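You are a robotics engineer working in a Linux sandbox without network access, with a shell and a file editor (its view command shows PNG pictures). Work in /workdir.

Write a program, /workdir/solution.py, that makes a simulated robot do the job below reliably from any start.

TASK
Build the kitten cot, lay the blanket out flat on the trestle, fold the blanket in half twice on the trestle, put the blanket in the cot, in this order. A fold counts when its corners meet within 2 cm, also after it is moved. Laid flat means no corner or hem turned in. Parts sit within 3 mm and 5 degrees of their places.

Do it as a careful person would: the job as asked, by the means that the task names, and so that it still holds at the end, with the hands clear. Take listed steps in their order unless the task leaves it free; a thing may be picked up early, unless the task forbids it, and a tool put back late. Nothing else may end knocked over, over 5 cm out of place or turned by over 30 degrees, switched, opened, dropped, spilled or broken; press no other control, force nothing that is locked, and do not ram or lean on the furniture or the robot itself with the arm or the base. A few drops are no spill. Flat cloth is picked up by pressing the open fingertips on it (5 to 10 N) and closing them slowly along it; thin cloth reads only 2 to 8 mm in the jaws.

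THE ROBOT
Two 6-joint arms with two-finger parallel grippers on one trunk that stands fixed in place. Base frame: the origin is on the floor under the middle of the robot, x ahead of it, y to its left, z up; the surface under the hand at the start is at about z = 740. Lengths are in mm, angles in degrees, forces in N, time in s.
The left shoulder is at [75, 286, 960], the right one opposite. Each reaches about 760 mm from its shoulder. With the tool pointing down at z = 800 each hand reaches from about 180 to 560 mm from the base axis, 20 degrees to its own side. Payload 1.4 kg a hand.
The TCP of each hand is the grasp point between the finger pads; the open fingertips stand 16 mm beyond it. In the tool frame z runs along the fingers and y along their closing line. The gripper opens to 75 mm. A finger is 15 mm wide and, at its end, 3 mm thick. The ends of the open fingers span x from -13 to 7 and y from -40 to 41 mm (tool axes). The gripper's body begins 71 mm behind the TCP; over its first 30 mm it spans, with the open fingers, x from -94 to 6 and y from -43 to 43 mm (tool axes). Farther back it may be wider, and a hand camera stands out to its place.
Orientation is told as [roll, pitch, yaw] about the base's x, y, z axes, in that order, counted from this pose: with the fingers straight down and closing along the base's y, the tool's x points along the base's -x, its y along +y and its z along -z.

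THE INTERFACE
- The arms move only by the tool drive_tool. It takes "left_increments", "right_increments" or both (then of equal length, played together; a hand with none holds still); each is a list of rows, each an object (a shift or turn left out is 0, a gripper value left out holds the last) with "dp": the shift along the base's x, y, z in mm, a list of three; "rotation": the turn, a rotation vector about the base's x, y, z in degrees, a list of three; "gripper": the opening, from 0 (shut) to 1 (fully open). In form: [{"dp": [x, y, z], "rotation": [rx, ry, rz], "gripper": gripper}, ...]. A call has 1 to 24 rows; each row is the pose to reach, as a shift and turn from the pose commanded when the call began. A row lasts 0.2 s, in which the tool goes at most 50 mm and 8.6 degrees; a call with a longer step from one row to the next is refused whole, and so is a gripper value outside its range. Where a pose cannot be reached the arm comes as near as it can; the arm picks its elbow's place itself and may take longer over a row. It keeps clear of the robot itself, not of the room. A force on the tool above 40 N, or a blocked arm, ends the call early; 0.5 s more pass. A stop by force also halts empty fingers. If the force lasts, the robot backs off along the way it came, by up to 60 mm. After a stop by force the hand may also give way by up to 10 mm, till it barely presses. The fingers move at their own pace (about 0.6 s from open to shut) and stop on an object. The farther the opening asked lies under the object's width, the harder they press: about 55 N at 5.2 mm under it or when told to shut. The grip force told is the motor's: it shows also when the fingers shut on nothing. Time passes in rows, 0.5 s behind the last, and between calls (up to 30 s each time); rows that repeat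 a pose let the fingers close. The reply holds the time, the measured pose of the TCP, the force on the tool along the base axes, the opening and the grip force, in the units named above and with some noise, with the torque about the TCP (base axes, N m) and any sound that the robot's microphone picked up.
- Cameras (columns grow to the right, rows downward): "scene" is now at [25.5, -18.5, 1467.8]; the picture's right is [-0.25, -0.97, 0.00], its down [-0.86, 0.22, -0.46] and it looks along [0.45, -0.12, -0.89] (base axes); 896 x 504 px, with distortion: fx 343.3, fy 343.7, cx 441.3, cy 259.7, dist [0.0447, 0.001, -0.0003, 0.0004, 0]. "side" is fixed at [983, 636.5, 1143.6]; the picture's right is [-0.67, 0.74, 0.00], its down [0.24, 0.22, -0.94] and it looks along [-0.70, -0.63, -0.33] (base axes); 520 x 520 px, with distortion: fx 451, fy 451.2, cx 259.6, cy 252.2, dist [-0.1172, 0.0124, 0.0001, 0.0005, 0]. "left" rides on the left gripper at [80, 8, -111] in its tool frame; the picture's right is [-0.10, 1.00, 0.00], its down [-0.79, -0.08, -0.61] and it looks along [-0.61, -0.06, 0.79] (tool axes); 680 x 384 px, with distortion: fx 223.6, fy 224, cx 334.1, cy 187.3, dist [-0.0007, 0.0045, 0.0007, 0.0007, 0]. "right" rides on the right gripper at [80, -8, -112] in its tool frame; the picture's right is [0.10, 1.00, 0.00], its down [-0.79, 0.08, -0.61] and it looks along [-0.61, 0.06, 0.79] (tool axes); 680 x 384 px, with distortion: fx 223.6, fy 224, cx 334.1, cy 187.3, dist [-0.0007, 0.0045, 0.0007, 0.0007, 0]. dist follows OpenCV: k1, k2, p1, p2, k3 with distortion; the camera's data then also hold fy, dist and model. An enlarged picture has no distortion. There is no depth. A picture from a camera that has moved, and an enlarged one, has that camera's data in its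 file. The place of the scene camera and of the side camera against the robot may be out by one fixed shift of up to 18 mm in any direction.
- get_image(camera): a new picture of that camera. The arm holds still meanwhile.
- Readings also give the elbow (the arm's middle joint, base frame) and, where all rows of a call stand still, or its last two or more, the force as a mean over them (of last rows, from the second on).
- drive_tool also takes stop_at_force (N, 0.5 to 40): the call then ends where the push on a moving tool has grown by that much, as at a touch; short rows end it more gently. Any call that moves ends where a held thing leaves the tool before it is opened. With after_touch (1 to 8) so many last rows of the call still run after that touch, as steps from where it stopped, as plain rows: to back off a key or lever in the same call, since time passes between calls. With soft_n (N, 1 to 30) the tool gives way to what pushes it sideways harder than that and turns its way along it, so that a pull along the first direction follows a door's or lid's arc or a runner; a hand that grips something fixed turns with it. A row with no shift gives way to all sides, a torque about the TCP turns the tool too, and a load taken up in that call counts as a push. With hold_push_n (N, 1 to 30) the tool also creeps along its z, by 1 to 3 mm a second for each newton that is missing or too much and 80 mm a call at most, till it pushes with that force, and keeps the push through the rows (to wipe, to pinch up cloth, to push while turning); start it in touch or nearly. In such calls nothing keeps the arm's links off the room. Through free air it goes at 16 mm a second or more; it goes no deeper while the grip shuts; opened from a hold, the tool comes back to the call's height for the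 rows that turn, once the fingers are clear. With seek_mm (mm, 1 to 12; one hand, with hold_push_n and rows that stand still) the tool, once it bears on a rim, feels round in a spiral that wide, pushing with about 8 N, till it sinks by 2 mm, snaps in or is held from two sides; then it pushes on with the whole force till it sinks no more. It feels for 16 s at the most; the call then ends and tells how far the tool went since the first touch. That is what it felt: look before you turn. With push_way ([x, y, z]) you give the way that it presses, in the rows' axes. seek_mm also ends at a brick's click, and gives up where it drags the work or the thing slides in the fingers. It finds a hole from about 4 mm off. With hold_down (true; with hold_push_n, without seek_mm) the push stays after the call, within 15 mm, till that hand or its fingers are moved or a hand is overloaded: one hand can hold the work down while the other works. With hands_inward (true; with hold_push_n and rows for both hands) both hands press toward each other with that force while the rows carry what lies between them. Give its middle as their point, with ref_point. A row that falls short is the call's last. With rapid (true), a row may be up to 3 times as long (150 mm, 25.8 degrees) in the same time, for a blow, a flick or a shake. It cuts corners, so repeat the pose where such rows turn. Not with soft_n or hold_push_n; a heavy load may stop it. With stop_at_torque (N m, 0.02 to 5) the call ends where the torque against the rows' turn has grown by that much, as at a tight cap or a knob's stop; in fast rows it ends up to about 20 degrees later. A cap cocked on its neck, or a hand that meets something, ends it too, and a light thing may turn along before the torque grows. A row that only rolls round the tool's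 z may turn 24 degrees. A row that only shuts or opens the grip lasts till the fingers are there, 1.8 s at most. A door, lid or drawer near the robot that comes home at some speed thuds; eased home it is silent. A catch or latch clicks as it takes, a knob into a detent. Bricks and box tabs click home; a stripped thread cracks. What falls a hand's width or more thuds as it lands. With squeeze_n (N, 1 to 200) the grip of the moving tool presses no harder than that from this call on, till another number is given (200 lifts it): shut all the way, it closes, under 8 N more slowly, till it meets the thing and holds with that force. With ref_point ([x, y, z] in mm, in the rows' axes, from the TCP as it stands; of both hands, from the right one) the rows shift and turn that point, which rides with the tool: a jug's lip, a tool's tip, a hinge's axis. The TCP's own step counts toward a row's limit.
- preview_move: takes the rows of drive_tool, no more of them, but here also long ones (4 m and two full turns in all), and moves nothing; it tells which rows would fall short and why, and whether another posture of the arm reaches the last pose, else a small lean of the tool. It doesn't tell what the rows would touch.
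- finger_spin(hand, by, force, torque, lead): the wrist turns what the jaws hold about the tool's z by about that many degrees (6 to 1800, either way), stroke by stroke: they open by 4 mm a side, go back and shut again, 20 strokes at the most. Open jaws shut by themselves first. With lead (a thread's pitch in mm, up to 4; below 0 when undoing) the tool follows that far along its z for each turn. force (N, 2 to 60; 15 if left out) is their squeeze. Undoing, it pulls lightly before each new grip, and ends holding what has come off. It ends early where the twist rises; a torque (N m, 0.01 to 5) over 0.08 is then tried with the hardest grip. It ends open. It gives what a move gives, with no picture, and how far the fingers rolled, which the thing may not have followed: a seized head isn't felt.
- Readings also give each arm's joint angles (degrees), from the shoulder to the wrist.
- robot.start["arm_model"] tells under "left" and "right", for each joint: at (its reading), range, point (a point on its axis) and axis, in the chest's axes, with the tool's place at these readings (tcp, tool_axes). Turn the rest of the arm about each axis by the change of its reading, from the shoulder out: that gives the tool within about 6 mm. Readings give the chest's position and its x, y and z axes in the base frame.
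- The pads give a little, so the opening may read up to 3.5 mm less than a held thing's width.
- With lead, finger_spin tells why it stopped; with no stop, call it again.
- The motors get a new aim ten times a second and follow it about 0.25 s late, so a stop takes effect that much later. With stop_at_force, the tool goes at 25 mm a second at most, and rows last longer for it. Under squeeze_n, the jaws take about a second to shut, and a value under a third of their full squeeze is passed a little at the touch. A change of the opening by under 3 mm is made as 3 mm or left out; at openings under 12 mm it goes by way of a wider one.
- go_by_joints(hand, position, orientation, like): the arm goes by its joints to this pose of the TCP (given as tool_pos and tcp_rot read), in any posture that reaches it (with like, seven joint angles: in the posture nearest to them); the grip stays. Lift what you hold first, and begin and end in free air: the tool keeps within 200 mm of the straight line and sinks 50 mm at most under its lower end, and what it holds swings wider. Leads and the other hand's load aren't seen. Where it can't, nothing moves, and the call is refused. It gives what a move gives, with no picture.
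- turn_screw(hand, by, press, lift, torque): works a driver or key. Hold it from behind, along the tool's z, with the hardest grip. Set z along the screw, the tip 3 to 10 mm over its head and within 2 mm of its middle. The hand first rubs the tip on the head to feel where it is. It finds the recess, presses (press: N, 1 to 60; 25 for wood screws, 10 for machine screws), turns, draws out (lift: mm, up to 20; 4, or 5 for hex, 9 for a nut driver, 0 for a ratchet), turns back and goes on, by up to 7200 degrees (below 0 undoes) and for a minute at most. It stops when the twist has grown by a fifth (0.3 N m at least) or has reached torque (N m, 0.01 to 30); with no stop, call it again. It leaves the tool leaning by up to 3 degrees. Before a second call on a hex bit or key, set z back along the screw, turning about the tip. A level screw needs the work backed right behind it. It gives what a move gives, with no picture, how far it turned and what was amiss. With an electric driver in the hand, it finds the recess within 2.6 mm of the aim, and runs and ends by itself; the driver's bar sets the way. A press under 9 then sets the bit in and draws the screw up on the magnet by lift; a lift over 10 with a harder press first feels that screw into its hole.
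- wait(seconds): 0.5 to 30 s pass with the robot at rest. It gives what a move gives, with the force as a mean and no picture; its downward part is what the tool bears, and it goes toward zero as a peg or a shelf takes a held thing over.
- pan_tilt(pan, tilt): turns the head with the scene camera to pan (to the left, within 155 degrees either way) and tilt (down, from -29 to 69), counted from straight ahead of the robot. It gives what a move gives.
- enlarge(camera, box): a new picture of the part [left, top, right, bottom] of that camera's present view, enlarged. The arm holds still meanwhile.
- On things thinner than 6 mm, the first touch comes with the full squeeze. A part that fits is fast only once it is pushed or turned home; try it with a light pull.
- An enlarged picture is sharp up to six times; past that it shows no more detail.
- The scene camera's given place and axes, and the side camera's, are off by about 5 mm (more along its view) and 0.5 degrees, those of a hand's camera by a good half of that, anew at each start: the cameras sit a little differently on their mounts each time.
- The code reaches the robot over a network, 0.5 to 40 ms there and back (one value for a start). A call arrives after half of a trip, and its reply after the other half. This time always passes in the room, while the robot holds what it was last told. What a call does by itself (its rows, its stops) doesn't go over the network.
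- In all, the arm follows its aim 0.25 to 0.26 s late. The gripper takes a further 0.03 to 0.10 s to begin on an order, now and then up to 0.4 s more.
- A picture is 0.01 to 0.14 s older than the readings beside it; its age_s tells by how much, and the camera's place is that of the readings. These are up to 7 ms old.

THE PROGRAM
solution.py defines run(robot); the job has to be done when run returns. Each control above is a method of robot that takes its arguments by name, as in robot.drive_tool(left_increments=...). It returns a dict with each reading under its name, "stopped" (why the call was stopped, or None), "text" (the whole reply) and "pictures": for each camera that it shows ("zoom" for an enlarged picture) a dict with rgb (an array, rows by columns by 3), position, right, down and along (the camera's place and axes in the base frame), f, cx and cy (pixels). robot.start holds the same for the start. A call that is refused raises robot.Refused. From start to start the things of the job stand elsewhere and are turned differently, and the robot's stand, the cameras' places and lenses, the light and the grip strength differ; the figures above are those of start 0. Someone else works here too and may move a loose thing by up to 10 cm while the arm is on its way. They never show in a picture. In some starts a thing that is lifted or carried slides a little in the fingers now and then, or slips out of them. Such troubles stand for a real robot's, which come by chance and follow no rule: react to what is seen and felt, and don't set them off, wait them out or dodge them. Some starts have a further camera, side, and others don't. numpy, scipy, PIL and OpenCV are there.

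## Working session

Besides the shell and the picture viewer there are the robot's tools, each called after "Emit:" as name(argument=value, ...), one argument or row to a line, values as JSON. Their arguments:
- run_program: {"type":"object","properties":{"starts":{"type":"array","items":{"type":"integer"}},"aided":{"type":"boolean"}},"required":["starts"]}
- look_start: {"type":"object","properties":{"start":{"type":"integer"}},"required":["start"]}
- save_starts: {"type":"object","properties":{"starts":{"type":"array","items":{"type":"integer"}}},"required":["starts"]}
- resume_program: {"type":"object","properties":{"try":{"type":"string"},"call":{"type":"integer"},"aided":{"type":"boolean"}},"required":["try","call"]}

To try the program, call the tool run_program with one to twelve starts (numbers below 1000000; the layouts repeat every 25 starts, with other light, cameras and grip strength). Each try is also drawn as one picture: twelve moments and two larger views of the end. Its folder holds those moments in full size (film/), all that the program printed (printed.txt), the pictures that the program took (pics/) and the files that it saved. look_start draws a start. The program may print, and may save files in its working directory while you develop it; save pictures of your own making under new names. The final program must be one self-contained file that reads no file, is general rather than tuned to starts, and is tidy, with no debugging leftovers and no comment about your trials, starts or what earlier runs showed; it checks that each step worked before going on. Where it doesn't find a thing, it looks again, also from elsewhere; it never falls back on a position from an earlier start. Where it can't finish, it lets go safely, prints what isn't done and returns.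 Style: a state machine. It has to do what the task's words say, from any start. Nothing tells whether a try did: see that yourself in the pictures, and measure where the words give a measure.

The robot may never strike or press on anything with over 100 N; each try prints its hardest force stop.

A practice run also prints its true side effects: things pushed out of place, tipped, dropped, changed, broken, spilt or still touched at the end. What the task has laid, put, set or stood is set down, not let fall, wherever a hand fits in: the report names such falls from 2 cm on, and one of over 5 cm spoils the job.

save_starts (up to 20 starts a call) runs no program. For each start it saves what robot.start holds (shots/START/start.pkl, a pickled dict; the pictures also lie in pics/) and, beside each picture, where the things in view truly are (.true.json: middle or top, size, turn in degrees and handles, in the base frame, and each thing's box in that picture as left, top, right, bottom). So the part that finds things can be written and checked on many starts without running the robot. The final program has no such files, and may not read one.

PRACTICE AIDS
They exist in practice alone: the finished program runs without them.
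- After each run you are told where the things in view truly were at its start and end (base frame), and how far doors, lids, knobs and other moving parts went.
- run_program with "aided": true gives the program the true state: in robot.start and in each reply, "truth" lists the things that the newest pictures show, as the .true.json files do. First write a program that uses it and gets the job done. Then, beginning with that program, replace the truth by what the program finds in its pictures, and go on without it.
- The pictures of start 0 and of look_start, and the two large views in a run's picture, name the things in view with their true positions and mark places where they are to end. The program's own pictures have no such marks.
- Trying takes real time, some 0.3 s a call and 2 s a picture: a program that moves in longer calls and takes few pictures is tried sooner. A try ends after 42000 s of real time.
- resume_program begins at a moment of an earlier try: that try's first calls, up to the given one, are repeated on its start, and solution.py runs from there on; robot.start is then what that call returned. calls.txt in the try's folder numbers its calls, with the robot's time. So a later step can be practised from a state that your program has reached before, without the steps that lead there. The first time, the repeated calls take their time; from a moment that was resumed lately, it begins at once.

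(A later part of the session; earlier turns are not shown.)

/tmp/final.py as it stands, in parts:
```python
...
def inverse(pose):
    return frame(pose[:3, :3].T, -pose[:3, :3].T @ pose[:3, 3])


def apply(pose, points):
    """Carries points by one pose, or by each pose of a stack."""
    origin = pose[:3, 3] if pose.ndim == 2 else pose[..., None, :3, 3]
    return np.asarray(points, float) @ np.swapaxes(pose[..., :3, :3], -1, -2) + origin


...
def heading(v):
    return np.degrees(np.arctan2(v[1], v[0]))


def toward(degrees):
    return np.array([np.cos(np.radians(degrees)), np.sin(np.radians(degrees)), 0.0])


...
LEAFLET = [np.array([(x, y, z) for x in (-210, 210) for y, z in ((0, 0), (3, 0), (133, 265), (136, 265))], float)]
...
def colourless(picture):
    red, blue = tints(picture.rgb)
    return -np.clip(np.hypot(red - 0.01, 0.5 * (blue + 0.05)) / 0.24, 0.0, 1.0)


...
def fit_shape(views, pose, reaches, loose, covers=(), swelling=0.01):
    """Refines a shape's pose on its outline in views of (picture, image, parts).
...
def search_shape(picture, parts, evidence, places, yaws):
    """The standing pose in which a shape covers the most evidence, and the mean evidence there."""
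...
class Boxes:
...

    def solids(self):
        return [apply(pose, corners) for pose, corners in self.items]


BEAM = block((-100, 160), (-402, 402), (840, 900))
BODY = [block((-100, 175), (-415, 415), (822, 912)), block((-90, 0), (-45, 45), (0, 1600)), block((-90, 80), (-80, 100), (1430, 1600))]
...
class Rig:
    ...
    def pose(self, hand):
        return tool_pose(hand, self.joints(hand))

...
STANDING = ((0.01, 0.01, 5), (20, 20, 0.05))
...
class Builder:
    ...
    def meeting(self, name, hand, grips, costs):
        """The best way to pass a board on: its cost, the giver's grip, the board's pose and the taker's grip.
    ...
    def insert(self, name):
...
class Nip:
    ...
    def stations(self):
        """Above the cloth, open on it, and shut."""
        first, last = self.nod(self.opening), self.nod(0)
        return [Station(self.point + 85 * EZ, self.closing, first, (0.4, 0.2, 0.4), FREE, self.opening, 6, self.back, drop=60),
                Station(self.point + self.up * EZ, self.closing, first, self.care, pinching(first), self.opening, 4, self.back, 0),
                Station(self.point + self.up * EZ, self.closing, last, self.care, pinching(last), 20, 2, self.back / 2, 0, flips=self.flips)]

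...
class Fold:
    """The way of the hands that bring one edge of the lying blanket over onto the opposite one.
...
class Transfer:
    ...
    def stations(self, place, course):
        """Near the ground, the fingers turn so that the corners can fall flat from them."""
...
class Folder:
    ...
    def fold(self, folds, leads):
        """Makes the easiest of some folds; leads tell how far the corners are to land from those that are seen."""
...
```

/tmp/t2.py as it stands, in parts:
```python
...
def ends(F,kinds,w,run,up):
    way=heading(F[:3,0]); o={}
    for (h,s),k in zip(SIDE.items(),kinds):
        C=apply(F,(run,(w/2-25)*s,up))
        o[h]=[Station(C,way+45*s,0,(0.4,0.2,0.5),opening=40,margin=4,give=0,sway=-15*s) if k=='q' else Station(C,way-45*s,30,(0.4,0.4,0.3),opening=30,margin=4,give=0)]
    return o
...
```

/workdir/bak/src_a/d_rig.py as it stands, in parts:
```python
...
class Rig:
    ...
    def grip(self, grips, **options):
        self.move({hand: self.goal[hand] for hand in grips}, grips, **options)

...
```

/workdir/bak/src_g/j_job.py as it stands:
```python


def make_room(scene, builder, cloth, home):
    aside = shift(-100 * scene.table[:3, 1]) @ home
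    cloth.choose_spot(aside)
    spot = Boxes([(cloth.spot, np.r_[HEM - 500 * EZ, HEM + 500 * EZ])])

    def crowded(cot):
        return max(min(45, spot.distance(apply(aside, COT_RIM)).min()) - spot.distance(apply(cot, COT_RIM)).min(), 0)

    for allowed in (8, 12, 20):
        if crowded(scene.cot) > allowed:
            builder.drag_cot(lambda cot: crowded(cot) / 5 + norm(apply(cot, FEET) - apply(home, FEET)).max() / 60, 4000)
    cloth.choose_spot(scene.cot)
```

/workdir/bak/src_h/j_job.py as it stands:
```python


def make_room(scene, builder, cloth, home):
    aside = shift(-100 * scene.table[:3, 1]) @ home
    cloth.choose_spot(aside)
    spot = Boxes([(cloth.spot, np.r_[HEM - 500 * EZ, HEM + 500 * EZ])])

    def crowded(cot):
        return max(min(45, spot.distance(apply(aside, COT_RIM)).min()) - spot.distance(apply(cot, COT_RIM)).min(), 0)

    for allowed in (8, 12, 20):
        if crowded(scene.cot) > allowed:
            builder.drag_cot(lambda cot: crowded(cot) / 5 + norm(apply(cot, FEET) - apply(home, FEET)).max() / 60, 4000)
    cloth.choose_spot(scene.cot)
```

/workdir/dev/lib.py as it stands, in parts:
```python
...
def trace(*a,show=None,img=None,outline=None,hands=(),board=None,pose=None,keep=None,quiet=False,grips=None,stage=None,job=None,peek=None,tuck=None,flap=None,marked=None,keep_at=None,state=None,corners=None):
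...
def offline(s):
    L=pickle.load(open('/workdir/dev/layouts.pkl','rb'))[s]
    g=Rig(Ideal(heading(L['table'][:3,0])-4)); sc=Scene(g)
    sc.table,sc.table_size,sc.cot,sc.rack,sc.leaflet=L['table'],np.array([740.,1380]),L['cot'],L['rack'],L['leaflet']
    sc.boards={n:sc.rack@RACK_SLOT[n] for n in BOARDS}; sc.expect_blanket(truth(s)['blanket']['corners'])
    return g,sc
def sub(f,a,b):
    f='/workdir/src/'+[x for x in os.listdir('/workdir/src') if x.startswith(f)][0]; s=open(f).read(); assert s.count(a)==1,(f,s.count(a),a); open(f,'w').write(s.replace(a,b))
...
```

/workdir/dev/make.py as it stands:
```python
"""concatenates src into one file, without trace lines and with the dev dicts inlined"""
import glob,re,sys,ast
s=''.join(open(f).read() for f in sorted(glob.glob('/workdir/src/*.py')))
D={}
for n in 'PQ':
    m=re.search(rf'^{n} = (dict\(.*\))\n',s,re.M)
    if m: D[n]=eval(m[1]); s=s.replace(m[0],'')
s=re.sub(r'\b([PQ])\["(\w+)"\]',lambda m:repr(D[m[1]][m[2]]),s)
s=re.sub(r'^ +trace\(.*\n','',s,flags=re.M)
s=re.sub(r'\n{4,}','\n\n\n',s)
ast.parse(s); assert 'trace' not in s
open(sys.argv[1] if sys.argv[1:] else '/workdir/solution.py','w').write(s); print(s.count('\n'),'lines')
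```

```bash
cd /workdir && grep -n "def find_leaflet" -A26 src/e_*.py; grep -n "def find_rack" -A36 src/e_*.py; grep -n "goal = poses\[-1\] @" -A3 src/*.py; grep -n "trace(.*goal" src/*.py; grep -n "cost, _, place, grip = " -A2 src/*.py; grep -n "lay_in" src/*.py dev/lib.py; grep -n "^P = \|^Q = " src/*.py
```

```text
299:    def find_leaflet(self, anew=False):
300-        if anew:
301-            self.rest(which=2)
302-        view = self.rig.look() if anew else self.rig.view
303-        yaws = heading(self.table[:3, 0]) - 90 + np.arange(-48, 49, 8)
304-        pose, score = search_shape(view, LEAFLET, self.evidence("white", ["cloth"]), self.places(25, 130), yaws)
305-        if score > 0.4:
306-            pose, support = fit_shape([(view, colourless(view), LEAFLET)], pose, (40, 12), STANDING)
307-            trace("leaflet", pose[:3, 3], heading(pose[:3, 0]), score, support)
308-            self.leaflet = pose
309-
310-    def find_rack(self, names):
311-        """Finds the rack by the boards that still stand in it."""
312-        parts = [apply(RACK_SLOT[name], part) for name in names for part in BOARDS[name]]
313-        hidden = [apply(pose, part) for name, pose in self.boards.items() if name not in names for part in BOARDS[name]]
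314-        view = self.rig.view
315-        evidence = self.evidence("white", ["cloth"], hidden + self.behind_leaflet())
316-        evidence *= fill(view, [apply(self.table, block(*[(-s / 2 + 8, s / 2 - 8) for s in self.table_size], [0]))])
317-        places = self.places(14, 60)
318-        near = cv2.dilate(opened(evidence > 0, 2).view(np.uint8), np.ones((31, 31), np.uint8))
319-        places = places[sample(near, view.pixels(places + 50 * EZ)) > 0]
320-        if not len(places):
321-            return False
322-        pose, score = search_shape(view, parts, evidence, places, np.arange(0, 360, 6))
323-        picture = self.rig.close_up(apply(pose, np.concatenate(parts)), 8)
324-        pose, support = fit_shape([(picture, colourless(picture), parts)], pose, (14, 5), ((0.2, 0.2, 4), (15, 15, 1)))
325-        trace("rack", pose[:3, 3], heading(pose[:3, 0]), score, support)
310:    def find_rack(self, names):
311-        """Finds the rack by the boards that still stand in it."""
312-        parts = [apply(RACK_SLOT[name], part) for name in names for part in BOARDS[name]]
313-        hidden = [apply(pose, part) for name, pose in self.boards.items() if name not in names for part in BOARDS[name]]
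314-        view = self.rig.view
315-        evidence = self.evidence("white", ["cloth"], hidden + self.behind_leaflet())
316-        evidence *= fill(view, [apply(self.table, block(*[(-s / 2 + 8, s / 2 - 8) for s in self.table_size], [0]))])
317-        places = self.places(14, 60)
318-        near = cv2.dilate(opened(evidence > 0, 2).view(np.uint8), np.ones((31, 31), np.uint8))
319-        places = places[sample(near, view.pixels(places + 50 * EZ)) > 0]
320-        if not len(places):
321-            return False
322-        pose, score = search_shape(view, parts, evidence, places, np.arange(0, 360, 6))
323-        picture = self.rig.close_up(apply(pose, np.concatenate(parts)), 8)
324-        pose, support = fit_shape([(picture, colourless(picture), parts)], pose, (14, 5), ((0.2, 0.2, 4), (15, 15, 1)))
325-        trace("rack", pose[:3, 3], heading(pose[:3, 0]), score, support)
326-        if support > 0.55:
327-            self.rack = pose
328-            self.boards.update({name: pose @ RACK_SLOT[name] for name in names})
329-        return support > 0.55
330-
331-    def seek_rack(self, names):
332-        for which in range(len(RESTS)):
333-            if which:
334-                self.rest(which=which)
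335-                self.rig.look()
336-            if self.find_rack(names):
337-                return
338-        raise Unseen("the boards are not in sight")
339-
340-    def find_empty_rack(self):
341-        """Measures the empty rack where it was last seen, or else searches around that place."""
342-        self.step_aside(HANDS, apply(self.rack, RACK))
343-        for guess in (self.rack, None):
344-            if guess is None:
345-                places = self.places(14, 40)
346-                guess, _ = search_shape(self.rig.look(), EMPTY_RACK, self.evidence("wood", ("white", "cloth"), [apply(self.cot, np.concatenate(COT))]),
src/g_build.py:188:        goal = poses[-1] @ inverse(poses[0]) @ scene.cot
src/g_build.py-189-        trace("drag", hand, cost, poses[0, :3, 3], poses[0, :3, 2], "to", goal[:3, 3], heading(goal[:3, 0]))
src/g_build.py-190-        scene.make_way(hand, poses)
src/g_build.py-191-        self.approach(hand, poses[0])
src/g_build.py:159:            trace("astray", astray(self.scene.cot, goal))
src/g_build.py:189:        trace("drag", hand, cost, poses[0, :3, 3], poses[0, :3, 2], "to", goal[:3, 3], heading(goal[:3, 0]))
src/g_build.py:210:                trace("slide rack", hand, goal[:3, 3], heading(goal[:3, 0]))
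src/g_build.py:237:        trace("draw leaflet", scene.leaflet[:3, 3], goal[:3, 3], [path[2][:3, 2] for path in paths.values()])
src/g_build.py:258:            trace("nudge", hand, at, scene.leaflet[:3, 3], goal[:3, 3], heading(goal[:3, 0]))
src/h_cloth.py:162:        trace("pressed", [(tip(rig.pose(h)) - tip(rig.goal[h]), rig.goal[h][:3, 2]) for h in nips], peek=(self, nips))
src/g_build.py:387:        cost, _, place, grip = self.meeting(name, giver, self.grip[None], np.zeros(1))
src/g_build.py-388-        if self.meeting_costs(name, place[None], {giver: self.grip[None], taker: grip[None]})[0] > allowed:
src/g_build.py-389-            raise Trouble("the hands can't meet")
src/i_fold.py:326:        return self.lay_in(transfer)
src/i_fold.py:328:    def lay_in(self, transfer):
dev/lib.py:306:    f,tr=mid(robot,run,call); setq(k); f.lay_in(tr); c=f.cloth; fold_state(c,c.look(apply(f.scene.cot,COT_RIM)),'COT')
dev/lib.py:319:    f,tr=mid(robot,run,call); setq(k); f.lay_in(tr); c=f.cloth
src/h_cloth.py:9:P = dict(mu=0.2, scoop=57, rise=15, step=7, floor=10, press=8, tension=12)
src/i_fold.py:5:Q = dict(crease=25, deep=43, lead={1: (-13, -8, 0), -1: (7, -10, 0)}, lead2={1: (8, 0, 0), -1: (-6, -15, 0)}, ldepth=55, rslant=20, inset=18, splay=45, nod=30, short=26, drag=20, low=22, aside=3, gap=36, tilt=30, stroke=15)
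```

```bash
cd /workdir && cat src/j_job.py
```

```text
# ---------------------------------------------------------------- the job

class State(enum.Enum):
    """The steps of the job in their order, each with the number of times that it may be begun."""

    SURVEY = "find the things", 3
    FETCH_BOARD = "take the boards from the rack", 10
    PASS_BOARD = "pass the boards from hand to hand", 16
    INSERT_BOARD = "slide the boards into the cot's posts", 10
    CHECK_BOARD = "check that the boards are seated", 10
    MAKE_ROOM = "make room for the blanket", 30
    SPREAD = "lay the blanket out flat", 70
    FOLD_ONCE = "fold the blanket in half", 44
    CHECK_HALF = "check that the corners of the first fold meet", 44
    FOLD_TWICE = "fold the blanket in half again", 34
    CHECK_QUARTER = "check that the corners of the second fold meet", 34
    DRAW_COT_NEAR = "draw the cot up to the blanket", 34
    TUCK_IN = "put the blanket in the cot", 20
    CHECK_BED = "check that the blanket lies folded in the cot", 20
    TIDY_UP = "slide the cot, the rack and the leaflet back", 7
    WITHDRAW = "take the hands clear", 3
    INSPECT = "see how the blanket lies", 300
    DONE = "", 0

    def __init__(self, task, attempts):
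        self.task, self.attempts = task, attempts


FOLDED = 205, 265
# How a step needs the blanket to lie: its size, and how far the sides and the corners may be from that.
NEEDS = {State.FOLD_ONCE: ((392, 515), 14, 13), **dict.fromkeys((State.CHECK_HALF, State.FOLD_TWICE), ((200, 525), 30, 30)),
         **dict.fromkeys((State.CHECK_QUARTER, State.DRAW_COT_NEAR, State.TUCK_IN), (FOLDED, 40, 35))}
# Corners meet when they are seen this near. The second fold pushes the inner layer out, so the first must leave it this far short.
MEETING, SHORTFALL = 19.0, 8.0
# A step is given up after so many setbacks in a row.
PATIENCE = 10


class Job:
    """The state machine: each state has a method that does its step, checks it and names the next state."""

    def __init__(self, robot):
        self.rig = Rig(robot)
        self.scene = Scene(self.rig)
        self.builder, self.cloth = Builder(self.rig, self.scene), Cloth(self.rig, self.scene)
        self.spreader, self.folder = Spreader(self.cloth), Folder(self.cloth)
        self.begun, self.setbacks = dict.fromkeys(State, 0), dict.fromkeys(State, 0)
        self.homes = self.outline = self.overhang = self.due = None
        self.roomy = self.folded = False

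    def run(self, state=State.SURVEY):
        while self.begun[state] < state.attempts and self.setbacks[state] < PATIENCE:
            self.begun[state] += 1
            trace("STATE", state.name, job=(self, state))
            try:
                following = getattr(self, state.name.lower())()
                self.setbacks[state], state = 0, following
            except Exception as trouble:
                print("Could not %s: %s." % (state.task, trouble))
                trace("", why(trouble), quiet=True)
                self.setbacks[state] += 1
                state = self.recover(state)
        if state is not State.DONE:
            self.give_up(state)

    def recover(self, state):
        """Gets the hands into a safe state after a setback, and names the state to go on from."""
        if state in (State.FETCH_BOARD, State.PASS_BOARD, State.INSERT_BOARD):
            self.builder.back_off()
            return State.PASS_BOARD if self.builder.holder else State.CHECK_BOARD if self.builder.placed else State.FETCH_BOARD
        if state in (State.MAKE_ROOM, State.DRAW_COT_NEAR, State.TIDY_UP):
            self.builder.back_off()
        if state in (State.SPREAD, State.FOLD_ONCE, State.FOLD_TWICE, State.TUCK_IN):
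            self.cloth.put_down()
            return State.INSPECT
        return State.INSPECT if state in (State.CHECK_HALF, State.CHECK_QUARTER, State.CHECK_BED) and self.setbacks[state] > 1 else state

    def give_up(self, state):
        """Puts back what it holds or has slid aside, takes the hands clear and tells what isn't done."""
            if self.builder.holder:
                self.builder.put_back(self.board())
            elif self.scene.seated:
                self.tidy_up()
            self.builder.back_off()
            self.scene.rest(which=2)
        steps = list(State)
        first = steps.index(self.due if state is State.INSPECT else state)
        print("Not done: %s." % "; ".join(step.task for step in steps[first:max(first + 1, steps.index(State.WITHDRAW))]))

    def board(self):
        return next(name for name in BOARDS if name not in self.scene.seated)

    def survey(self):
        self.scene.survey()
        self.homes = {name: getattr(self.scene, name) for name in ("cot", "rack", "leaflet")}
        return State.FETCH_BOARD

    def fetch_board(self):
        scene, name = self.scene, self.board()
        if self.setbacks[State.FETCH_BOARD] or name not in scene.boards:
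            scene.rest(which=2)
            scene.find_cot()
            self.rig.look()
            scene.seek_rack([other for other in BOARDS if other not in scene.seated])
        self.builder.bring_within_reach(name)
        self.builder.fetch(name)
        return State.PASS_BOARD

    def pass_board(self):
        setbacks = min(self.setbacks[State.PASS_BOARD], 2)
        if self.builder.can_insert(self.board(), 1 - 5 * setbacks):
            return State.INSERT_BOARD
        self.builder.pass_on(self.board(), 13 + 6 * setbacks)
        return State.PASS_BOARD

    def insert_board(self):
        self.builder.insert(self.board())
        return State.CHECK_BOARD

    def check_board(self):
        self.builder.check_seat(self.board())
        return State.FETCH_BOARD if len(self.scene.seated) < len(BOARDS) else State.MAKE_ROOM

    def make_room(self):
        """Slides the rack, the leaflet and the cot aside as far as the flat blanket needs it."""
        scene, cloth, leaflet = self.scene, self.cloth, self.homes["leaflet"]
        aside = shift(-100 * scene.table[:3, 1]) @ self.homes["cot"]
        scene.find_cot()
        if scene.heap and scene.room(scene.heap[0][:3, 3], rack=None, leaflet=None) < 0:
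            scene.heap = None
        far = 0 if leaflet is None or astray(scene.leaflet, leaflet, FOOT_LINE) > 10 else self.builder.leaflet_leeway(leaflet)
        cloth.choose_spot(cot=aside, rack=None, leaflet=nudge(leaflet, scene.table, far)[1] if far else scene.leaflet)
        spot = Boxes([(cloth.spot, np.r_[HEM - 500 * EZ, HEM + 500 * EZ])])

        def crowded(cot):
            return max(min(45, spot.distance(apply(aside, COT_RIM)).min()) - spot.distance(apply(cot, COT_RIM)).min(), 0)

        if spot.distance(apply(scene.rack, RACK)).min() < 70 and self.setbacks[State.MAKE_ROOM] < 2:
            scene.find_empty_rack()
            places = np.concatenate([frame(turn(EZ, yaw) @ scene.rack[:3, :3], scene.places(15, 40)) for yaw in range(-30, 31, 15)])
            points = apply(places, RACK)
            costs = (np.maximum(120 - spot.distance(points).min(1), 0) + astray(places, scene.rack, RACK) / 4
                     + 1e3 * ~(scene.on_table(points, 10) & (scene.room(points, rack=None) > 40) & (points[..., 0] > 230)).all(1))
            self.builder.slide_rack(places[np.argsort(costs)[:200]])
        if far and spot.distance(apply(leaflet, FOOT_LINE)).min() < 40:
            self.builder.nudge_leaflet(far)
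        for allowed in (8, 12, 20):
            if crowded(scene.cot) > allowed and self.setbacks[State.MAKE_ROOM] < 3:
                self.builder.drag_cot(lambda cot: crowded(cot) / 5 + astray(cot, self.homes["cot"]) / 60, 4000, 160)
        cloth.choose_spot()
        self.roomy, self.due = True, State.FOLD_ONCE
        return State.INSPECT

    def inspect(self):
        """Goes on to the step that is due if the blanket lies as that step needs it, or else lays it out anew."""
        self.outline, state = self.cloth.look(), self.due
        if state in NEEDS and self.setbacks[state] < 2 + (state is State.TUCK_IN) and self.scene.room(self.outline.points.mean(0)) > 60:
            size, *allowed = NEEDS[state]
            if np.less(misfit(self.outline, self.cloth.way(), size), allowed).all():
                return state
        self.setbacks.update(dict.fromkeys(NEEDS, 0))
        return State.SPREAD if self.roomy else State.MAKE_ROOM

    def shape(self):
        return self.outline, rectangle(self.outline, self.cloth.way())

    def spread(self):
        afresh, self.folded, self.due = self.folded or self.setbacks[State.SPREAD] % 3 == 2, False, State.FOLD_ONCE
        self.spreader.spread(self.outline, afresh)
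        return State.INSPECT

    def fold_once(self):
        self.folder.fold_once(*self.shape())
        self.folded, self.due = True, State.CHECK_HALF
        return State.INSPECT

    def check_half(self):
        way, mismatch = self.cloth.way(), self.folder.mismatch
        self.overhang = outer_corner(*self.shape()) - self.folder.covered
        meet = (norm(self.overhang) < MEETING - 4 and SHORTFALL < mismatch(self.outline, way - 135, 2) < MEETING
                and mismatch(self.outline, way + 135, 2) < MEETING)
        self.due = State.FOLD_TWICE if meet else State.SPREAD
        return self.due

    def fold_twice(self):
        self.folder.fold_twice(*self.shape(), self.overhang)
        self.due = State.CHECK_QUARTER
        return State.INSPECT

    def quartered(self, outline, way, ground):
        """Tells whether the four corners meet, and the two ends of the first crease, which look farther apart as they are rounded."""
        return all(self.folder.mismatch(outline, way + angle, 4, ground) < allowed for angle, allowed in ((135, MEETING), (45, MEETING + Q["crease"])))

    def check_quarter(self):
        self.due = State.DRAW_COT_NEAR if self.quartered(self.outline, self.cloth.way(), TABLE_Z) else State.SPREAD
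        return self.due

    def draw_cot_near(self):
        """Slides the folded blanket to where its corners can be scooped up, and the cot to where both hands reach into it."""
        scene, transfer, self.roomy = self.scene, Transfer(*self.shape()), False
        if norm(transfer.slide()) > 15 and scene.room(self.outline.points + transfer.slide()).min() > 10:
            self.folder.draw_near(transfer)
            return State.INSPECT
        scene.find_cot()
        places = np.concatenate([frame(turn(EZ, yaw) @ self.homes["cot"][:3, :3], scene.places(10, 150)) for yaw in range(-14, 8, 7)])
        places = places[np.abs(transfer.corner[1] - places[:, 1, 3] - 250) < 45]
        places = places[self.builder.free_for_cot(places, 30)]
        self.builder.steer_cot(min(places, key=lambda cot: transfer.strain(cot) + astray(cot, scene.cot) / 100), 22)
        self.due = State.TUCK_IN
        return State.INSPECT

    def tuck_in(self):
        self.builder.spared = self.folder.tuck_in(Transfer(*self.shape()))
        return State.CHECK_BED

    def check_bed(self):
        """Checks that the blanket lies within the rails, about as large as it was on the trestle, and that its corners still meet."""
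        scene, floor = self.scene, TABLE_Z + COT_FLOOR
        outline = self.cloth.look(apply(scene.cot, COT_RIM))
        scene.find_cot()
        rim = apply(inverse(scene.cot), outline.picture.raised(outline.points, floor + 20))
        trace("bed", rim.min(0), rim.max(0), enclosed(rim) / np.prod(FOLDED))
        inside = (np.abs(rim[:, :2]) < (150, 175)).all() and 0.75 < enclosed(rim) / np.prod(FOLDED) < 1.1
        if not inside or not self.quartered(outline, wrap(2 * heading(scene.cot[:3, 1])) / 2, floor):
            return State.INSPECT
        scene.heap = None
        return State.TIDY_UP

    def tidy_up(self):
        scene, homes = self.scene, self.homes
        scene.find_cot()
        self.builder.steer_cot(homes["cot"], 25)
        for allowed in (20, 30):
            if astray(scene.rack, homes["rack"], RACK) > allowed:
                scene.find_empty_rack()
                self.builder.slide_rack([homes["rack"]])
        scene.find_leaflet(anew=True)
        if homes["leaflet"] is not None and astray(scene.leaflet, homes["leaflet"], [LEAFLET_MIDDLE]) > LEEWAY + 5:
            self.builder.draw_leaflet(homes["leaflet"])
            return State.TIDY_UP
        return State.WITHDRAW

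    def withdraw(self):
        self.scene.rest(which=2)
        return State.DONE


def run(robot):
    Job(robot).run()
```

```bash
cd /workdir && cat src/i_fold.py
```

```text
# ---------------------------------------------------------------- folding

Q = dict(crease=25, deep=43, lead={1: (-13, -8, 0), -1: (7, -10, 0)}, lead2={1: (8, 0, 0), -1: (-6, -15, 0)}, ldepth=55, rslant=20, inset=18, splay=45, nod=30, short=26, drag=20, low=22, aside=3, gap=36, tilt=30, stroke=15)


def rectangle(outline, way):
    """Where the four sides of an outline meet, counter-clockwise from the near right as seen along a heading."""
    points = outline.points[:, :2]
    box = cv2.boxPoints(cv2.minAreaRect(points.astype(np.float32))).astype(float)
    box = np.array([box[np.argmax(unit(box - box.mean(0)) @ toward(way + angle)[:2])] for angle in (-135, -45, 45, 135)])

    def side(start, end, across):
        run, inset = (points - start) @ unit(end - start), (points - start) @ unit(across - start)
        near = points[(inset < 50) & (run > 35) & (run < 120)]
        if len(near) < 10:
            raise Trouble("the blanket doesn't lie as a rectangle")
        x, y, *point = cv2.fitLine(near.astype(np.float32), cv2.DIST_HUBER, 0, 0.01, 0.01).ravel()
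        return -y, x, np.dot((-y, x), point)

    lines = np.array([(side(corner, before, after), side(corner, after, before))
                      for before, corner, after in zip(np.roll(box, 1, 0), box, np.roll(box, -1, 0))])
    return np.array([at_height(np.linalg.solve(pair[:, :2], pair[:, 2]), TABLE_Z) for pair in lines])


def misfit(outline, way, size):
    """By how many mm an outline's sides miss a size, and by how many it strays from sharp corners and fair sides."""
    if abs(outline.area / np.prod(size) - 1) < 0.2:
        with contextlib.suppress(Trouble):
            corners = rectangle(outline, way)
            sides = np.roll(corners, -1, 0) - corners
            dents = np.abs(np.cross(unit(sides), outline.points[:, None] - corners)[..., 2]).min(1)
            gaps = norm((outline.points[:, None] - corners)[..., :2]).min(0)
            trace("misfit", norm(sides), dents.max(), gaps)
            return np.abs(norm(sides) - np.tile(size, 2)).max(), max(dents.max() / 2, gaps.max())
    return np.inf, np.inf


def outer_corner(outline, corners):
    """The far right corner of the half-folded blanket, whichever layer sticks out there."""
    axes = turn(EZ, heading(corners[1] - corners[2]))
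    rim = (outline.picture.raised(outline.points, TABLE_Z + 6) - corners[1]) @ axes
    return corners[1] + axes @ (*rim[norm(rim) < norm(rim).min() + 30, :2].max(0) - (12, 8), 0)


def layer_corners(picture, window):
    """The corners of stacked layers in a grid of points that runs outward along both hems.

    First comes that of the top layer, whose smooth face lies innermost, then those that stick out of the outline.
    """
    pixels, outward = picture.pixels(window), np.indices(window.shape[:2]).sum(0)
    rgb, shown = sample(cv2.GaussianBlur(picture.rgb, (0, 0), 0.6), pixels), picture.shows(pixels, 8)
    cloth, light = largest(sum(tints(rgb, 2.0)) > 0.2), np.log(rgb.sum(-1) + 30)
    if not 0.15 < (cloth & shown).mean() < 0.85:
        raise Unseen("the blanket's corner is not in the picture")
    edges = np.hypot(*np.gradient(ndimage.gaussian_filter(light, 1) - ndimage.gaussian_filter(light, 3)))
    faces = ndimage.label(opened(cloth & shown & (edges < 3.8 * np.percentile(edges[cloth & shown], 30)), 9))[0]
    top = faces == np.argmax(np.bincount(faces.ravel(), ((faces > 0) * np.exp(-outward / 24)).ravel()))
    rim = tuple(max(cv2.findContours(cloth.view(np.uint8), cv2.RETR_EXTERNAL, cv2.CHAIN_APPROX_NONE)[0], key=len)[:, 0, ::-1].T)
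    tips = signal.find_peaks(outward[rim], prominence=3)[0]
    hem = window[5, 5] - window[0, 0]
    return np.r_[[window[top][np.argmax(outward[top])] + hem], window[rim][tips[shown[rim][tips]]]]


class Fold:
    """The way of the hands that bring one edge of the lying blanket over onto the opposite one.

    corners run counter-clockwise from the right end of the edge that is lifted, as seen along the fold;
    sides tells for each hand whether it takes the left end (1) or the right one (-1).
    On its way up, the edge draws the rest of the blanket after it by a drag. Close to the robot's body it is pinched farther in.
    """

    def __init__(self, outline, corners, sides, layers, drag, body):
        self.outline, self.sides, self.layers, self.drag = outline, sides, layers, drag
        run = corners[[1, 2]].mean(0) - corners[[0, 3]].mean(0)
        self.way, self.length = heading(run), norm(run)
        self.starts = {hand: corners[(3 + 3 * side) // 2] for hand, side in sides.items()}
        self.ends = {hand: corners[(3 + side) // 2] for hand, side in sides.items()}
        self.flaps, self.nips = {}, {}
        for hand, side in sides.items():
            loose, deeper = layers > 1 and side > 0, max(34 - body.distance(self.starts[hand] + 120 * EZ), 0) * (layers == 1)
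            self.flaps[hand] = 19 + 4 * layers + deeper
            self.nips[hand] = corner_nip(self.starts[hand] + deeper * toward(self.way), self.way - 45 * side,
                                         Q["deep"] if loose else 38 + 6 * layers, step=P["step"] * loose).facing(self.way)

    def point(self, hand, corners, run, up):
        """The fingers at a crease gather more cloth, so they come down farther in."""
        inset = Q["inset"] + 22 * (corners is self.ends and self.layers > 1 > self.sides[hand])
        return corners[hand] + turn(EZ, self.way) @ (run, -self.sides[hand] * inset, up)

    def station(self, hand, point, share, **options):
        """The fingers turn from the hanging cloth to the lying one as the share of it that lies grows."""
        side = self.sides[hand]
        care = (np.array([0.4, 0.15, 0.25]) + 0.5 * (share == 1)) * (1.4 ** side if self.layers > 1 else 1)
        return Station(point, self.way + Q["splay"] * side * share, -Q["nod"] * share, care, sway=-25 * side * (1 - share), **options)

    def tug(self):
        return {hand: [Station(self.point(hand, self.starts, 6, 24), nip.closing, care=(0.6, 0.3, 0.6), margin=4, give=15)]
                for hand, nip in self.nips.items()}

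    def lift(self):
        lying, stations = self.length / 2 + 25, {}
        line = self.length - self.drag - lying - 42
        for hand, flap in self.flaps.items():
            free = self.length - flap
            high = np.interp(lying, *trailing(free, np.linspace(0, free - 1, 50)))
            course = [(12 + line / 4, 0.4 * high), (0.6 * line, 0.75 * high), (line, high), (line + 10, free - lying + 35)]
            stations[hand] = [self.station(hand, self.point(hand, self.starts, *stop), 0, give=30) for stop in course]
            stations[hand][-1].shown = np.concatenate([np.linspace(*self.ends.values(), 3) - (self.drag + back) * toward(self.way) for back in (0, 30, 90)])
        return stations

    def descent(self, drag=0.0):
        stations = {}
        for hand, flap in self.flaps.items():
            free = self.length / 2 - flap
            course = [(*trailing(free, share * free, 0.25), share) for share in (0, 0.15, 0.4, 0.65)] + [(free, 11, 1)]
            stations[hand] = [self.station(hand, self.point(hand, self.ends, run - drag - self.length / 2, up + 6 * self.layers), share,
                                           opening=20, margin=4, give=0) for run, up, share in course]
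        return stations

    def course(self):
        return {hand: self.lift()[hand][2:] + row[2::2] for hand, row in self.descent(self.drag).items()}

    def slide(self, hand, outline, drag):
        """How the corner that a hand is to meet has slid."""
        offsets = self.ends[hand] - self.outline.points
        return outline.follow(self.outline, (norm(offsets) < 260) & (offsets @ toward(self.way) < 160), shift(-drag * toward(self.way)))

    def gauge(self, hand, outline, hold):
        """Measures the flap in a hand by how far the taut cloth reaches from it."""
        with contextlib.suppress(Unseen):
            end = apply(self.slide(hand, outline, 18), self.ends[hand])
            flap = (self.ends[hand] - self.starts[hand] - end + hold) @ toward(self.way)
            self.flaps[hand] += 0.4 * self.layers * (np.clip(flap, 12, 55) - self.flaps[hand])
        trace("flap", hand, self.flaps[hand], flap=(self, hand, outline, hold))

    def aim(self, outline, leads):
        """Follows the corners that are to be met, and gives them; a hidden one is taken to have slid like the other."""
        slides = {}
        for hand in HANDS:
            with contextlib.suppress(Unseen):
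                slides[hand] = self.slide(hand, outline, self.drag)
                slides.setdefault(OTHER[hand], slides[hand])
        if not slides:
            raise Unseen("too little of the blanket's hem is in sight")
        self.way += np.mean([heading(slide[:3, 0]) for slide in slides.values()])
        met = {hand: apply(slides[hand], self.ends[hand]) for hand in HANDS}
        self.ends = {hand: met[hand] + turn(EZ, self.way) @ leads[side] for hand, side in self.sides.items()}
        return met


class Transfer:
    """The way of the hands that carry the folded blanket by the ends of its open long edge and lay it across the cot.

    The right hand scoops up the four corners while the left one pins the layers behind them.
    """

    def __init__(self, outline, corners):
        way, rim = heading(corners[[0, 3]].mean(0) - corners[1:3].mean(0)), outline.picture.raised(outline.points, TABLE_Z + 12)
        low, high = np.percentile(rim @ turn(EZ, way), (5, 95), 0)
        self.start, self.length = frame(turn(EZ, way)) @ shift(low[0], (low[1] + high[1]) / 2, TABLE_Z), high[0] - low[0]
        self.inward, self.slants = way - 45, {"left": 45, "right": -Q["rslant"]}
        self.corner = apex(rim, self.inward)
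        right = self.corner + 16 * toward(way - 90)
        self.pin = right + (P["scoop"] + Q["gap"]) * toward(way + self.slants["right"])
        self.nips = {"left": corner_nip(apex(rim, way + 45), way + self.slants["left"], Q["ldepth"], care=(2, 1, 4), step=P["rise"]),
                     "right": corner_nip(right, way + self.slants["right"], P["scoop"], care=(1, 2, 4), step=P["rise"])}
        self.holds = {hand: apply(inverse(self.start), nip.point) for hand, nip in self.nips.items()}
        self.hanging, self.last = self.length - self.holds["right"][0] + 17, (self.holds["right"][0] - Q["short"], Q["low"])

    def slide(self):
        """The slide that brings the four corners within reach of the scoop and leaves room for the cot on their right."""
        reach = at_height(self.corner - 55 * toward(self.inward) - ARM_BASE["right"], 0)
        wanted = np.maximum(reach, 150 * EY)
        return wanted * min(475 / norm(wanted), 1) - reach

    def bed(self, cot):
        """Where in the cot the held edge is to lie."""
        return min((cot @ frame(turn(EZ, way)) @ shift(10 - self.length / 2, -Q["aside"], COT_FLOOR) for way in (-90, 90)), key=lambda bed: bed[0, 0])

    def strain(self, cot):
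        """How far the hands must stretch, huddle up to the body or turn, to lay the blanket in a cot that stands so."""
        bed = self.bed(cot)
        points = apply(bed, [[(run, hold[1], 0) for run in (self.length, 30)] for hold in self.holds.values()])
        reach = norm((points - [[ARM_BASE[hand]] for hand in self.holds])[..., :2])
        return (((np.maximum(reach - 560, 0) / 50) ** 2 + (np.maximum(270 - points[..., 0], 0) / 25) ** 2).sum()
                + ((heading(-bed[:3, 0]) + 12) / 15) ** 2)

    def stations(self, place, course):
        """Near the ground, the fingers turn so that the corners can fall flat from them."""
        way, stations = heading(place[:3, 0]), {hand: [] for hand in HANDS}
        for run, up in course:
            low = np.clip(1.3 - up / 100, 0, 1)
            left, right = (apply(place, hold + (run - self.holds["right"][0], 0, up)) for hold in self.holds.values())
            options = dict(nod=Q["tilt"] * low, opening=20, margin=2, give=30 * (low == 0))
            stations["left"].append(Station(left + max(28 - up, 0) * EZ, way + self.slants["left"] * low, care=(0.6, 0.2, 0.4), **options))
            stations["right"].append(Station(right, way + self.slants["right"] * low, care=(0.7, 0.4, 0.6), sway=15 * (low - 1), **options))
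        return stations

    def peel(self):
        return self.stations(self.start, [(100, 110)])

    def lift(self, cot):
        rise = self.stations(self.start, [(0.6 * self.length, self.hanging - 20), (0.6 * self.length, self.hanging + 110)])
        over = self.stations(self.bed(cot), [(0.6 * self.length, self.hanging + 85), (self.length + Q["drag"], self.hanging + 55)])
        return {hand: rise[hand] + over[hand] for hand in HANDS}

    def descent(self, cot):
        course = [trailing(self.hanging, share * self.hanging) for share in (0.01, 0.2, 0.4, 0.6, 0.75)]
        course = [(self.length + Q["drag"] - run, up) for run, up in course if up > Q["low"] + 10]
        return self.stations(self.bed(cot), course + [self.last])

    def course(self, cot):
        """The stations that decide how to take hold; the right hand's camera is to be on the outside."""
        stations = {hand: self.lift(cot)[hand][1::2] + self.descent(cot)[hand][2:3] + self.descent(cot)[hand][-1:] for hand in HANDS}
        stations["right"][-1].flips = (0,)
        return stations

    def vacated(self):
        """The patch of the trestle that comes into view as the four corners are lifted off it."""
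        patch = block(np.arange(6, 40, 2), np.arange(-30, 31, 2), [3])
        return self.corner + patch[np.abs(patch[:, 1]) < patch[:, 0]] @ turn(EZ, self.inward).T


class Folder:
    """Folds the flat blanket twice and lays it in the cot."""

    def __init__(self, cloth):
        self.cloth, self.rig, self.scene = cloth, cloth.rig, cloth.scene
        self.covered = None

    def peer(self, points, upward):
        """A close-up of some points by a hand's camera, from as near to a direction as an arm can manage."""
        rig, centre, best = self.rig, points.mean(0), (np.inf, None, None)
        turns, heights = attitudes(range(-180, 180, 15), *[range(-72, 73, 12)] * 2)[1], np.arange(140, 300, 30)[:, None]
        for slant, hand in itertools.product((0, 0.25, 0.5, 0.8), HANDS):
            if best[0] < 3 + 12 * slant:
                break
            view, aside = rig.hand_views[hand], slant * unit(at_height(ARM_BASE[hand] - centre, 0))
            poses = np.array([frame(turns, centre + height * (upward + aside) - turns @ view.eye) for height in heights])
            offsets = norm((view.pixels((centre - poses[..., None, :3, 3]) @ turns)[..., 0, :] - (335, 90)) / (110, 20))
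            poses, costs = poses[offsets < 2], (offsets ** 2 + heights / 100 + 12 * slant)[offsets < 2]
            costs += strain(rig, hand, poses, self.scene.boxes(), 75, 20) + np.abs(solve_arm(hand, poses)[0] - rig.posture(hand)).max(1) / 100
            if costs.min() < best[0]:
                best = costs.min(), hand, poses[np.argmin(costs)]
        cost, hand, pose = best
        if not np.isfinite(cost):
            raise Trouble("the blanket's corners can't be looked at")
        trace("peer", hand, cost, pose[:3, 3], pose[:3, 2])
        self.scene.make_way(hand, [pose])
        rig.travel({hand: pose}, self.scene.boxes(), {hand: 75})
        return rig.close_up(points, 0, hand)

    def mismatch(self, outline, inward, layers, ground=TABLE_Z):
        """How far apart the corners of the layers are, at the corner of an outline from which a heading leads inward.

        The hem of a single layer shows on another only when it is seen from outside.
        """
        level, runs = ground + 3 * layers, np.arange(-52, 30, 1 / 3)
        window = (at_height(apex(outline.picture.raised(outline.points, level + layers), inward), level)
                  + np.dstack(np.meshgrid(runs, runs)) @ [toward(inward + 135), toward(inward - 135)])
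        picture = self.peer(window[::35, ::35].reshape(-1, 3), EZ - 0.42 * (layers == 2) * toward(inward))
        corners = layer_corners(picture, window)
        trace("layers", corners=(picture, window, corners))
        corners[:1] = picture.raised(corners[:1], ground + 6 * layers)
        trace("mismatch", layers, inward, norm((corners[:, None] - corners)[..., :2]).max())
        return norm((corners[:, None] - corners)[..., :2]).max()

    def fold(self, folds, leads):
        """Makes the easiest of some folds; leads tell how far the corners are to land from those that are seen."""
        cloth, rig = self.cloth, self.rig
        fold = min(folds, key=lambda fold: cloth.effort(fold.nips, fold.course())) if folds[1:] else folds[0]
        trace("fold", fold.sides, fold.ends)
        cloth.take(fold.nips, fold.course())
        cloth.carry(fold.tug(), pace=0.3)
        with contextlib.suppress(Unseen):
            outline = cloth.look()
            for hand in HANDS:
                fold.gauge(hand, outline, tip(rig.pose(hand)))
        cloth.carry(fold.lift(), pace=0.4)
        self.covered = fold.aim(cloth.look(), leads)["right"]
        cloth.lower(cloth.plan(fold.descent(), cloth.flips)[0],
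                    {hand: (1 - side * (fold.layers - 1)) / 2 for hand, side in fold.sides.items()})
        trace("stage", stage=(cloth, fold), keep_at=(self, fold))
        cloth.let_go({hand: 15 * toward(fold.way + 45 * side) for hand, side in fold.sides.items()})

    def fold_once(self, outline, corners):
        """Folds the near half onto the far one, which it first draws within reach of both hands."""
        crease, back = (corners[[0, 3]] + corners[[1, 2]]) / 2, unit(corners[0] - corners[1])
        nearest = np.interp(corners[3, 1], (250, 300), (305, 255))
        drag = max(drag for drag in range(30, 221, 5) if drag == 30 or (self.scene.on_table(crease + drag * back, 45).all()
                                                                        and (crease + drag * back)[:, 0].min() > nearest))
        self.fold([Fold(outline, corners, {"left": 1, "right": -1}, 1, drag, self.scene.body)], Q["lead"])

    def fold_twice(self, outline, corners, overhang):
        """Folds the left half onto the right one, aiming between its two corners, of which one may overhang the other."""
        corners[1] = outer_corner(outline, corners) - overhang / 2 + turn(EZ, self.cloth.way()) @ (4, -6, 0)
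        drag = np.clip(-40 - corners[1, 1], 30, LONG / 2 - 15)
        self.fold([Fold(outline, np.roll(corners, 1, 0), {"left": side, "right": -side}, 2, drag, self.scene.body) for side in (1, -1)], Q["lead2"])

    def draw_near(self, transfer):
        """Slides the folded blanket over the trestle; the soft arm trails its command by some way."""
        with self.cloth.pinned("left", transfer.corner + 130 * toward(transfer.inward), transfer.inward):
            self.rig.move({"left": shift(transfer.slide() + 25 * unit(transfer.slide())) @ self.rig.goal["left"]}, pace=0.3)

    def tuck_in(self, transfer):
        """Lays the folded blanket in the cot; tells where in the cot its four corners are."""
        cloth, rig, cot = self.cloth, self.rig, self.scene.cot
        for hand, flip in cloth.plan(approaches(transfer.nips, transfer.course(cot)))[1].items():
            transfer.nips[hand].flips = (flip,)
        with cloth.pinned("left", transfer.pin, transfer.inward):
            cloth.take({"right": transfer.nips["right"]})
        picture = rig.close_up(transfer.vacated(), 90, "right")
        left_behind = sample(colour_masks(picture)["cloth"].astype(np.float32), picture.pixels(transfer.vacated())).mean()
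        trace("taken", left_behind, tuck=cloth, marked=(picture, transfer.vacated()))
        if left_behind > 0.15:
            cloth.carry({"right": transfer.stations(transfer.start, [transfer.last])["right"]}, pace=0.4)
            raise Trouble("a layer of the blanket was left behind")
        cloth.take({"left": transfer.nips["left"]})
        cloth.carry(transfer.peel(), pace=0.4)
        trace("peeled", tuck=cloth)
        cloth.carry(transfer.lift(cot), pace=0.4)
        rig.stay(HANDS, bias=rig.sag(HANDS, 0.7), rows=4)
        trace("over", tuck=cloth, keep_at=(self, transfer))
        return self.lay_in(transfer)

    def lay_in(self, transfer):
        cloth, rig, cot = self.cloth, self.rig, self.scene.cot
        cloth.carry(transfer.descent(cot), pace=0.4)
        trace("laid", tuck=cloth)
        out = heading(transfer.bed(cot)[:3, 0]) + 180
        cloth.let_go({hand: Q["stroke"] * toward(out + slant) for hand, slant in transfer.slants.items()})
        return apply(inverse(cot) @ transfer.bed(cot), transfer.holds["right"])
```

```bash
cd /workdir && cat > /tmp/e.py <<'EOF'
import sys; sys.path.insert(0,'/workdir/dev')
from lib import *
sub('c','''

    def solids(self):
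        return [apply(pose, corners) for pose, corners in self.items]
''','\n')
sub('e','''            pose, support = fit_shape([(view, colourless(view), LEAFLET)], pose, (40, 12), STANDING)
            trace("leaflet", pose[:3, 3], heading(pose[:3, 0]), score, support)
            self.leaflet = pose
''','''            self.leaflet, _ = fit_shape([(view, colourless(view), LEAFLET)], pose, (40, 12), STANDING)
            trace("leaflet", self.leaflet[:3, 3], heading(self.leaflet[:3, 0]), score)
''')
sub('e','pose, score = search_shape(view, parts, evidence, places, np.arange(0, 360, 6))','pose, _ = search_shape(view, parts, evidence, places, np.arange(0, 360, 6))')
sub('e','heading(pose[:3, 0]), score, support)\n        if support > 0.55','heading(pose[:3, 0]), support)\n        if support > 0.55')
sub('g','''        goal = poses[-1] @ inverse(poses[0]) @ scene.cot
        trace("drag", hand, cost, poses[0, :3, 3], poses[0, :3, 2], "to", goal[:3, 3], heading(goal[:3, 0]))
''','''        trace("drag", hand, cost, poses[0, :3, 3], poses[0, :3, 2], "to", (poses[-1] @ inverse(poses[0]) @ scene.cot)[:3, 3])
''')
sub('g','cost, _, place, grip = self.meeting(name, giver, self.grip[None], np.zeros(1))','*_, place, grip = self.meeting(name, giver, self.grip[None], np.zeros(1))')
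sub('i','''        return self.lay_in(transfer)

    def lay_in(self, transfer):
        cloth, rig, cot = self.cloth, self.rig, self.scene.cot
''','')
sub('i','''            stations[hand][-1].shown = np.concatenate([np.linspace(*self.ends.values(), 3) - (self.drag + back) * toward(self.way) for back in (0, 30, 90)])
''','''            stations[hand][-1].shown = np.concatenate([edge - (self.drag + back) * toward(self.way) for back in (0, 30, 90)])
''')
sub('i','''        line = self.length - self.drag - lying - 42
''','''        line, edge = self.length - self.drag - lying - 42, np.linspace(*self.ends.values(), 3)
''')
sub('i','''        self.fold([Fold(outline, np.roll(corners, 1, 0), {"left": side, "right": -side}, 2, drag, self.scene.body) for side in (1, -1)], Q["lead2"])
''','''        folds = [Fold(outline, np.roll(corners, 1, 0), {"left": side, "right": -side}, 2, drag, self.scene.body) for side in (1, -1)]
        self.fold(folds, Q["lead2"])
''')
EOF
python3 /tmp/e.py && python3 dev/make.py /tmp/final.py && python3 dev/lint.py /tmp/final.py; for n in $(awk 'length>136{print NR}' /tmp/final.py); do sed -n "$((n-1)),$((n+1))p" /tmp/final.py; echo --; done
```

```text
2838 lines
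lines >120 126 >140 10 max 151
2228         """Gives up a hold for the free corner from which a long hem runs to the other hand; names the hand that does so.
2314     """The corners of stacked layers in a grid of points that runs outward along both hems.
['import contextlib', 'import enum', 'import itertools', 'import cv2', 'import numpy as np', 'from scipy import ndimage, optimize, signal', 'from scipy.spatial.transform import Rotation']
['print("Could not %s: %s." % (state.task, trouble))', 'print("Not done: %s." % "; ".join(step.task for step in steps[first:max(first + ']
        red = np.log(cv2.GaussianBlur(self.picture.rgb[..., 0], (0, 0), 1.2) + 5)
        strip = sample(red, self.picture.pixels(corner + runs[:, None, None] * along + np.arange(-122, 123)[:, None] * np.cross(EZ, along)))
        steps = ndimage.maximum_filter1d(np.clip(np.abs(strip[:, 4:] - strip[:, :-4]) / 0.03 - 1, 0, 1), 7, 1)
--
        """How far points on the trestle are from the things that stand on it, some of which may be thought of as moved."""
        things = ((moved.get(name, getattr(self, name)), part) for name, part in (("cot", COT_RIM), ("rack", RACK), ("leaflet", LEAFLET[0])))
        return Boxes((pose, np.r_[part - 500 * EZ, part + 500 * EZ]) for pose, part in things if pose is not None).distance(points)
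--
            if guess is None:
                guess, _ = search_shape(self.rig.look(), COT, self.evidence("wood", () if self.seated else ("white", "cloth"), self.behind_leaflet()),
                                        self.places(30, 120), np.arange(0, 180, 10))
--
                places = self.places(14, 40)
                guess, _ = search_shape(self.rig.look(), EMPTY_RACK, self.evidence("wood", ("white", "cloth"), [apply(self.cot, np.concatenate(COT))]),
                                        places[norm(places - self.rack[:3, 3]) < 260], heading(self.rack[:3, 0]) + np.arange(-80, 81, 10))
--
                guess, _ = search_shape(self.rig.look(), EMPTY_RACK, self.evidence("wood", ("white", "cloth"), [apply(self.cot, np.concatenate(COT))]),
                                        places[norm(places - self.rack[:3, 3]) < 260], heading(self.rack[:3, 0]) + np.arange(-80, 81, 10))
            picture = self.close_up(["rack"], apply(guess, RACK * (1.4, 1.6, 1)))
--
            poses = np.array([scene.rack, goal])[:, None] @ RIB_GRASPS
            strains = strain(rig, hand, np.r_[poses, poses @ STAND_OFF], scene.boxes("rack", "blanket", *BOARDS), 50).max(0) + RIB_GRASPS[:, 2, 2]
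            if strains.min() < 2:
--
        rig.move(touching, bias=slack, pace=0.3, more=True)
        rig.stay(HANDS, bias={hand: slack[hand] + rig.lean(hand, 6 * side * goal[:3, 0]) for hand, side in SIDE.items()}, rows=4, more=True)
        scene.leaflet = goal
--
        points = [*apply(scene.leaflet, [(at, -25, 100), (at, -15, 32)]), *apply(goal, [(at, 10, 32), (at, -40, 100)])]
        stations, boxes = [Station(point, 0, care=(0, 0.2, 0.2), margin=2, give=0) for point in points], scene.boxes("leaflet", "blanket")
        _, paths, _ = min((plan_paths(rig, {hand: stations}, boxes) for hand in HANDS), key=lambda plan: plan[0])
--
        self.bring(name, [tilted(end, (back + 3 * misses) * share - back, 4 - 28 * min(share * (1 + misses / 2), 1), 36 - 26 * share,
                                 np.full(2, aim + (4.5 + 3.5 * misses * share) * sway)) for share, sway in WIGGLE], rows=16 + 8 * misses)

--
        self.line_up(name, end, 1, -24, 8)
        self.bring(name, [tilted(end, 5 + 6 * misses, 6 * share - 26, 5 - 27 * share, (0, (6 + 9 * misses) * sway)) for share, sway in WIGGLE]
                   + [tilted(end, 0, -22, -22)], rows=18 + 12 * misses)
--
                Station(self.point + self.up * EZ, self.closing, first, self.care, pinching(first), self.opening, 4, self.back, 0),
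                Station(self.point + self.up * EZ, self.closing, last, self.care, pinching(last), 20, 2, self.back / 2, 0, flips=self.flips)]

--
        with contextlib.suppress(Stopped):
            rig.move({hand: shift(unit(stroke)) @ rig.goal[hand] for hand, stroke in strokes.items()}, dict.fromkeys(strokes, 13), rows=2)
        rig.move({hand: shift(9 * unit(stroke)) @ rig.goal[hand] for hand, stroke in strokes.items()},
--
                      - 3 * min(t.point[0] - 225, 0))
        first = not inside and cloth.within_reach({hand: t} for t in tips for hand in HANDS[::1 if cloth.local(t.point)[1] > 100 else -1])
        if first:
--
            return (4 * max(outline.hem(corner.point, hold), high) + 1.5 * min(corner.score / 0.4, 1) - 4 * (corner.score < 0.04)
                    - np.interp(norm(corner.point - hold), (380, 450, 520, 600), (1, 0, 0, 1)) * (1.2 if high else 4.5) - doubt * (hand == newer))

--
        """Where in the cot the held edge is to lie."""
        return min((cot @ frame(turn(EZ, way)) @ shift(10 - self.length / 2, -3, COT_FLOOR) for way in (-90, 90)), key=lambda bed: bed[0, 0])

--
            options = dict(nod=30 * low, opening=20, margin=2, give=30 * (low == 0))
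            stations["left"].append(Station(left + max(28 - up, 0) * EZ, way + self.slants["left"] * low, care=(0.6, 0.2, 0.4), **options))
            stations["right"].append(Station(right, way + self.slants["right"] * low, care=(0.7, 0.4, 0.6), sway=15 * (low - 1), **options))
--
            stations["left"].append(Station(left + max(28 - up, 0) * EZ, way + self.slants["left"] * low, care=(0.6, 0.2, 0.4), **options))
            stations["right"].append(Station(right, way + self.slants["right"] * low, care=(0.7, 0.4, 0.6), sway=15 * (low - 1), **options))
        return stations
--
            poses, costs = poses[offsets < 2], (offsets ** 2 + heights / 100 + 12 * slant)[offsets < 2]
            costs += strain(rig, hand, poses, self.scene.boxes(), 75, 20) + np.abs(solve_arm(hand, poses)[0] - rig.posture(hand)).max(1) / 100
            if costs.min() < best[0]:
--
            return State.INSPECT
        return State.INSPECT if state in (State.CHECK_HALF, State.CHECK_QUARTER, State.CHECK_BED) and self.setbacks[state] > 1 else state

--
        """Tells whether the four corners meet, and the two ends of the first crease, which look farther apart as they are rounded."""
        return all(self.folder.mismatch(outline, way + angle, 4, ground) < allowed for angle, allowed in ((135, MEETING), (45, MEETING + 25)))

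--
```

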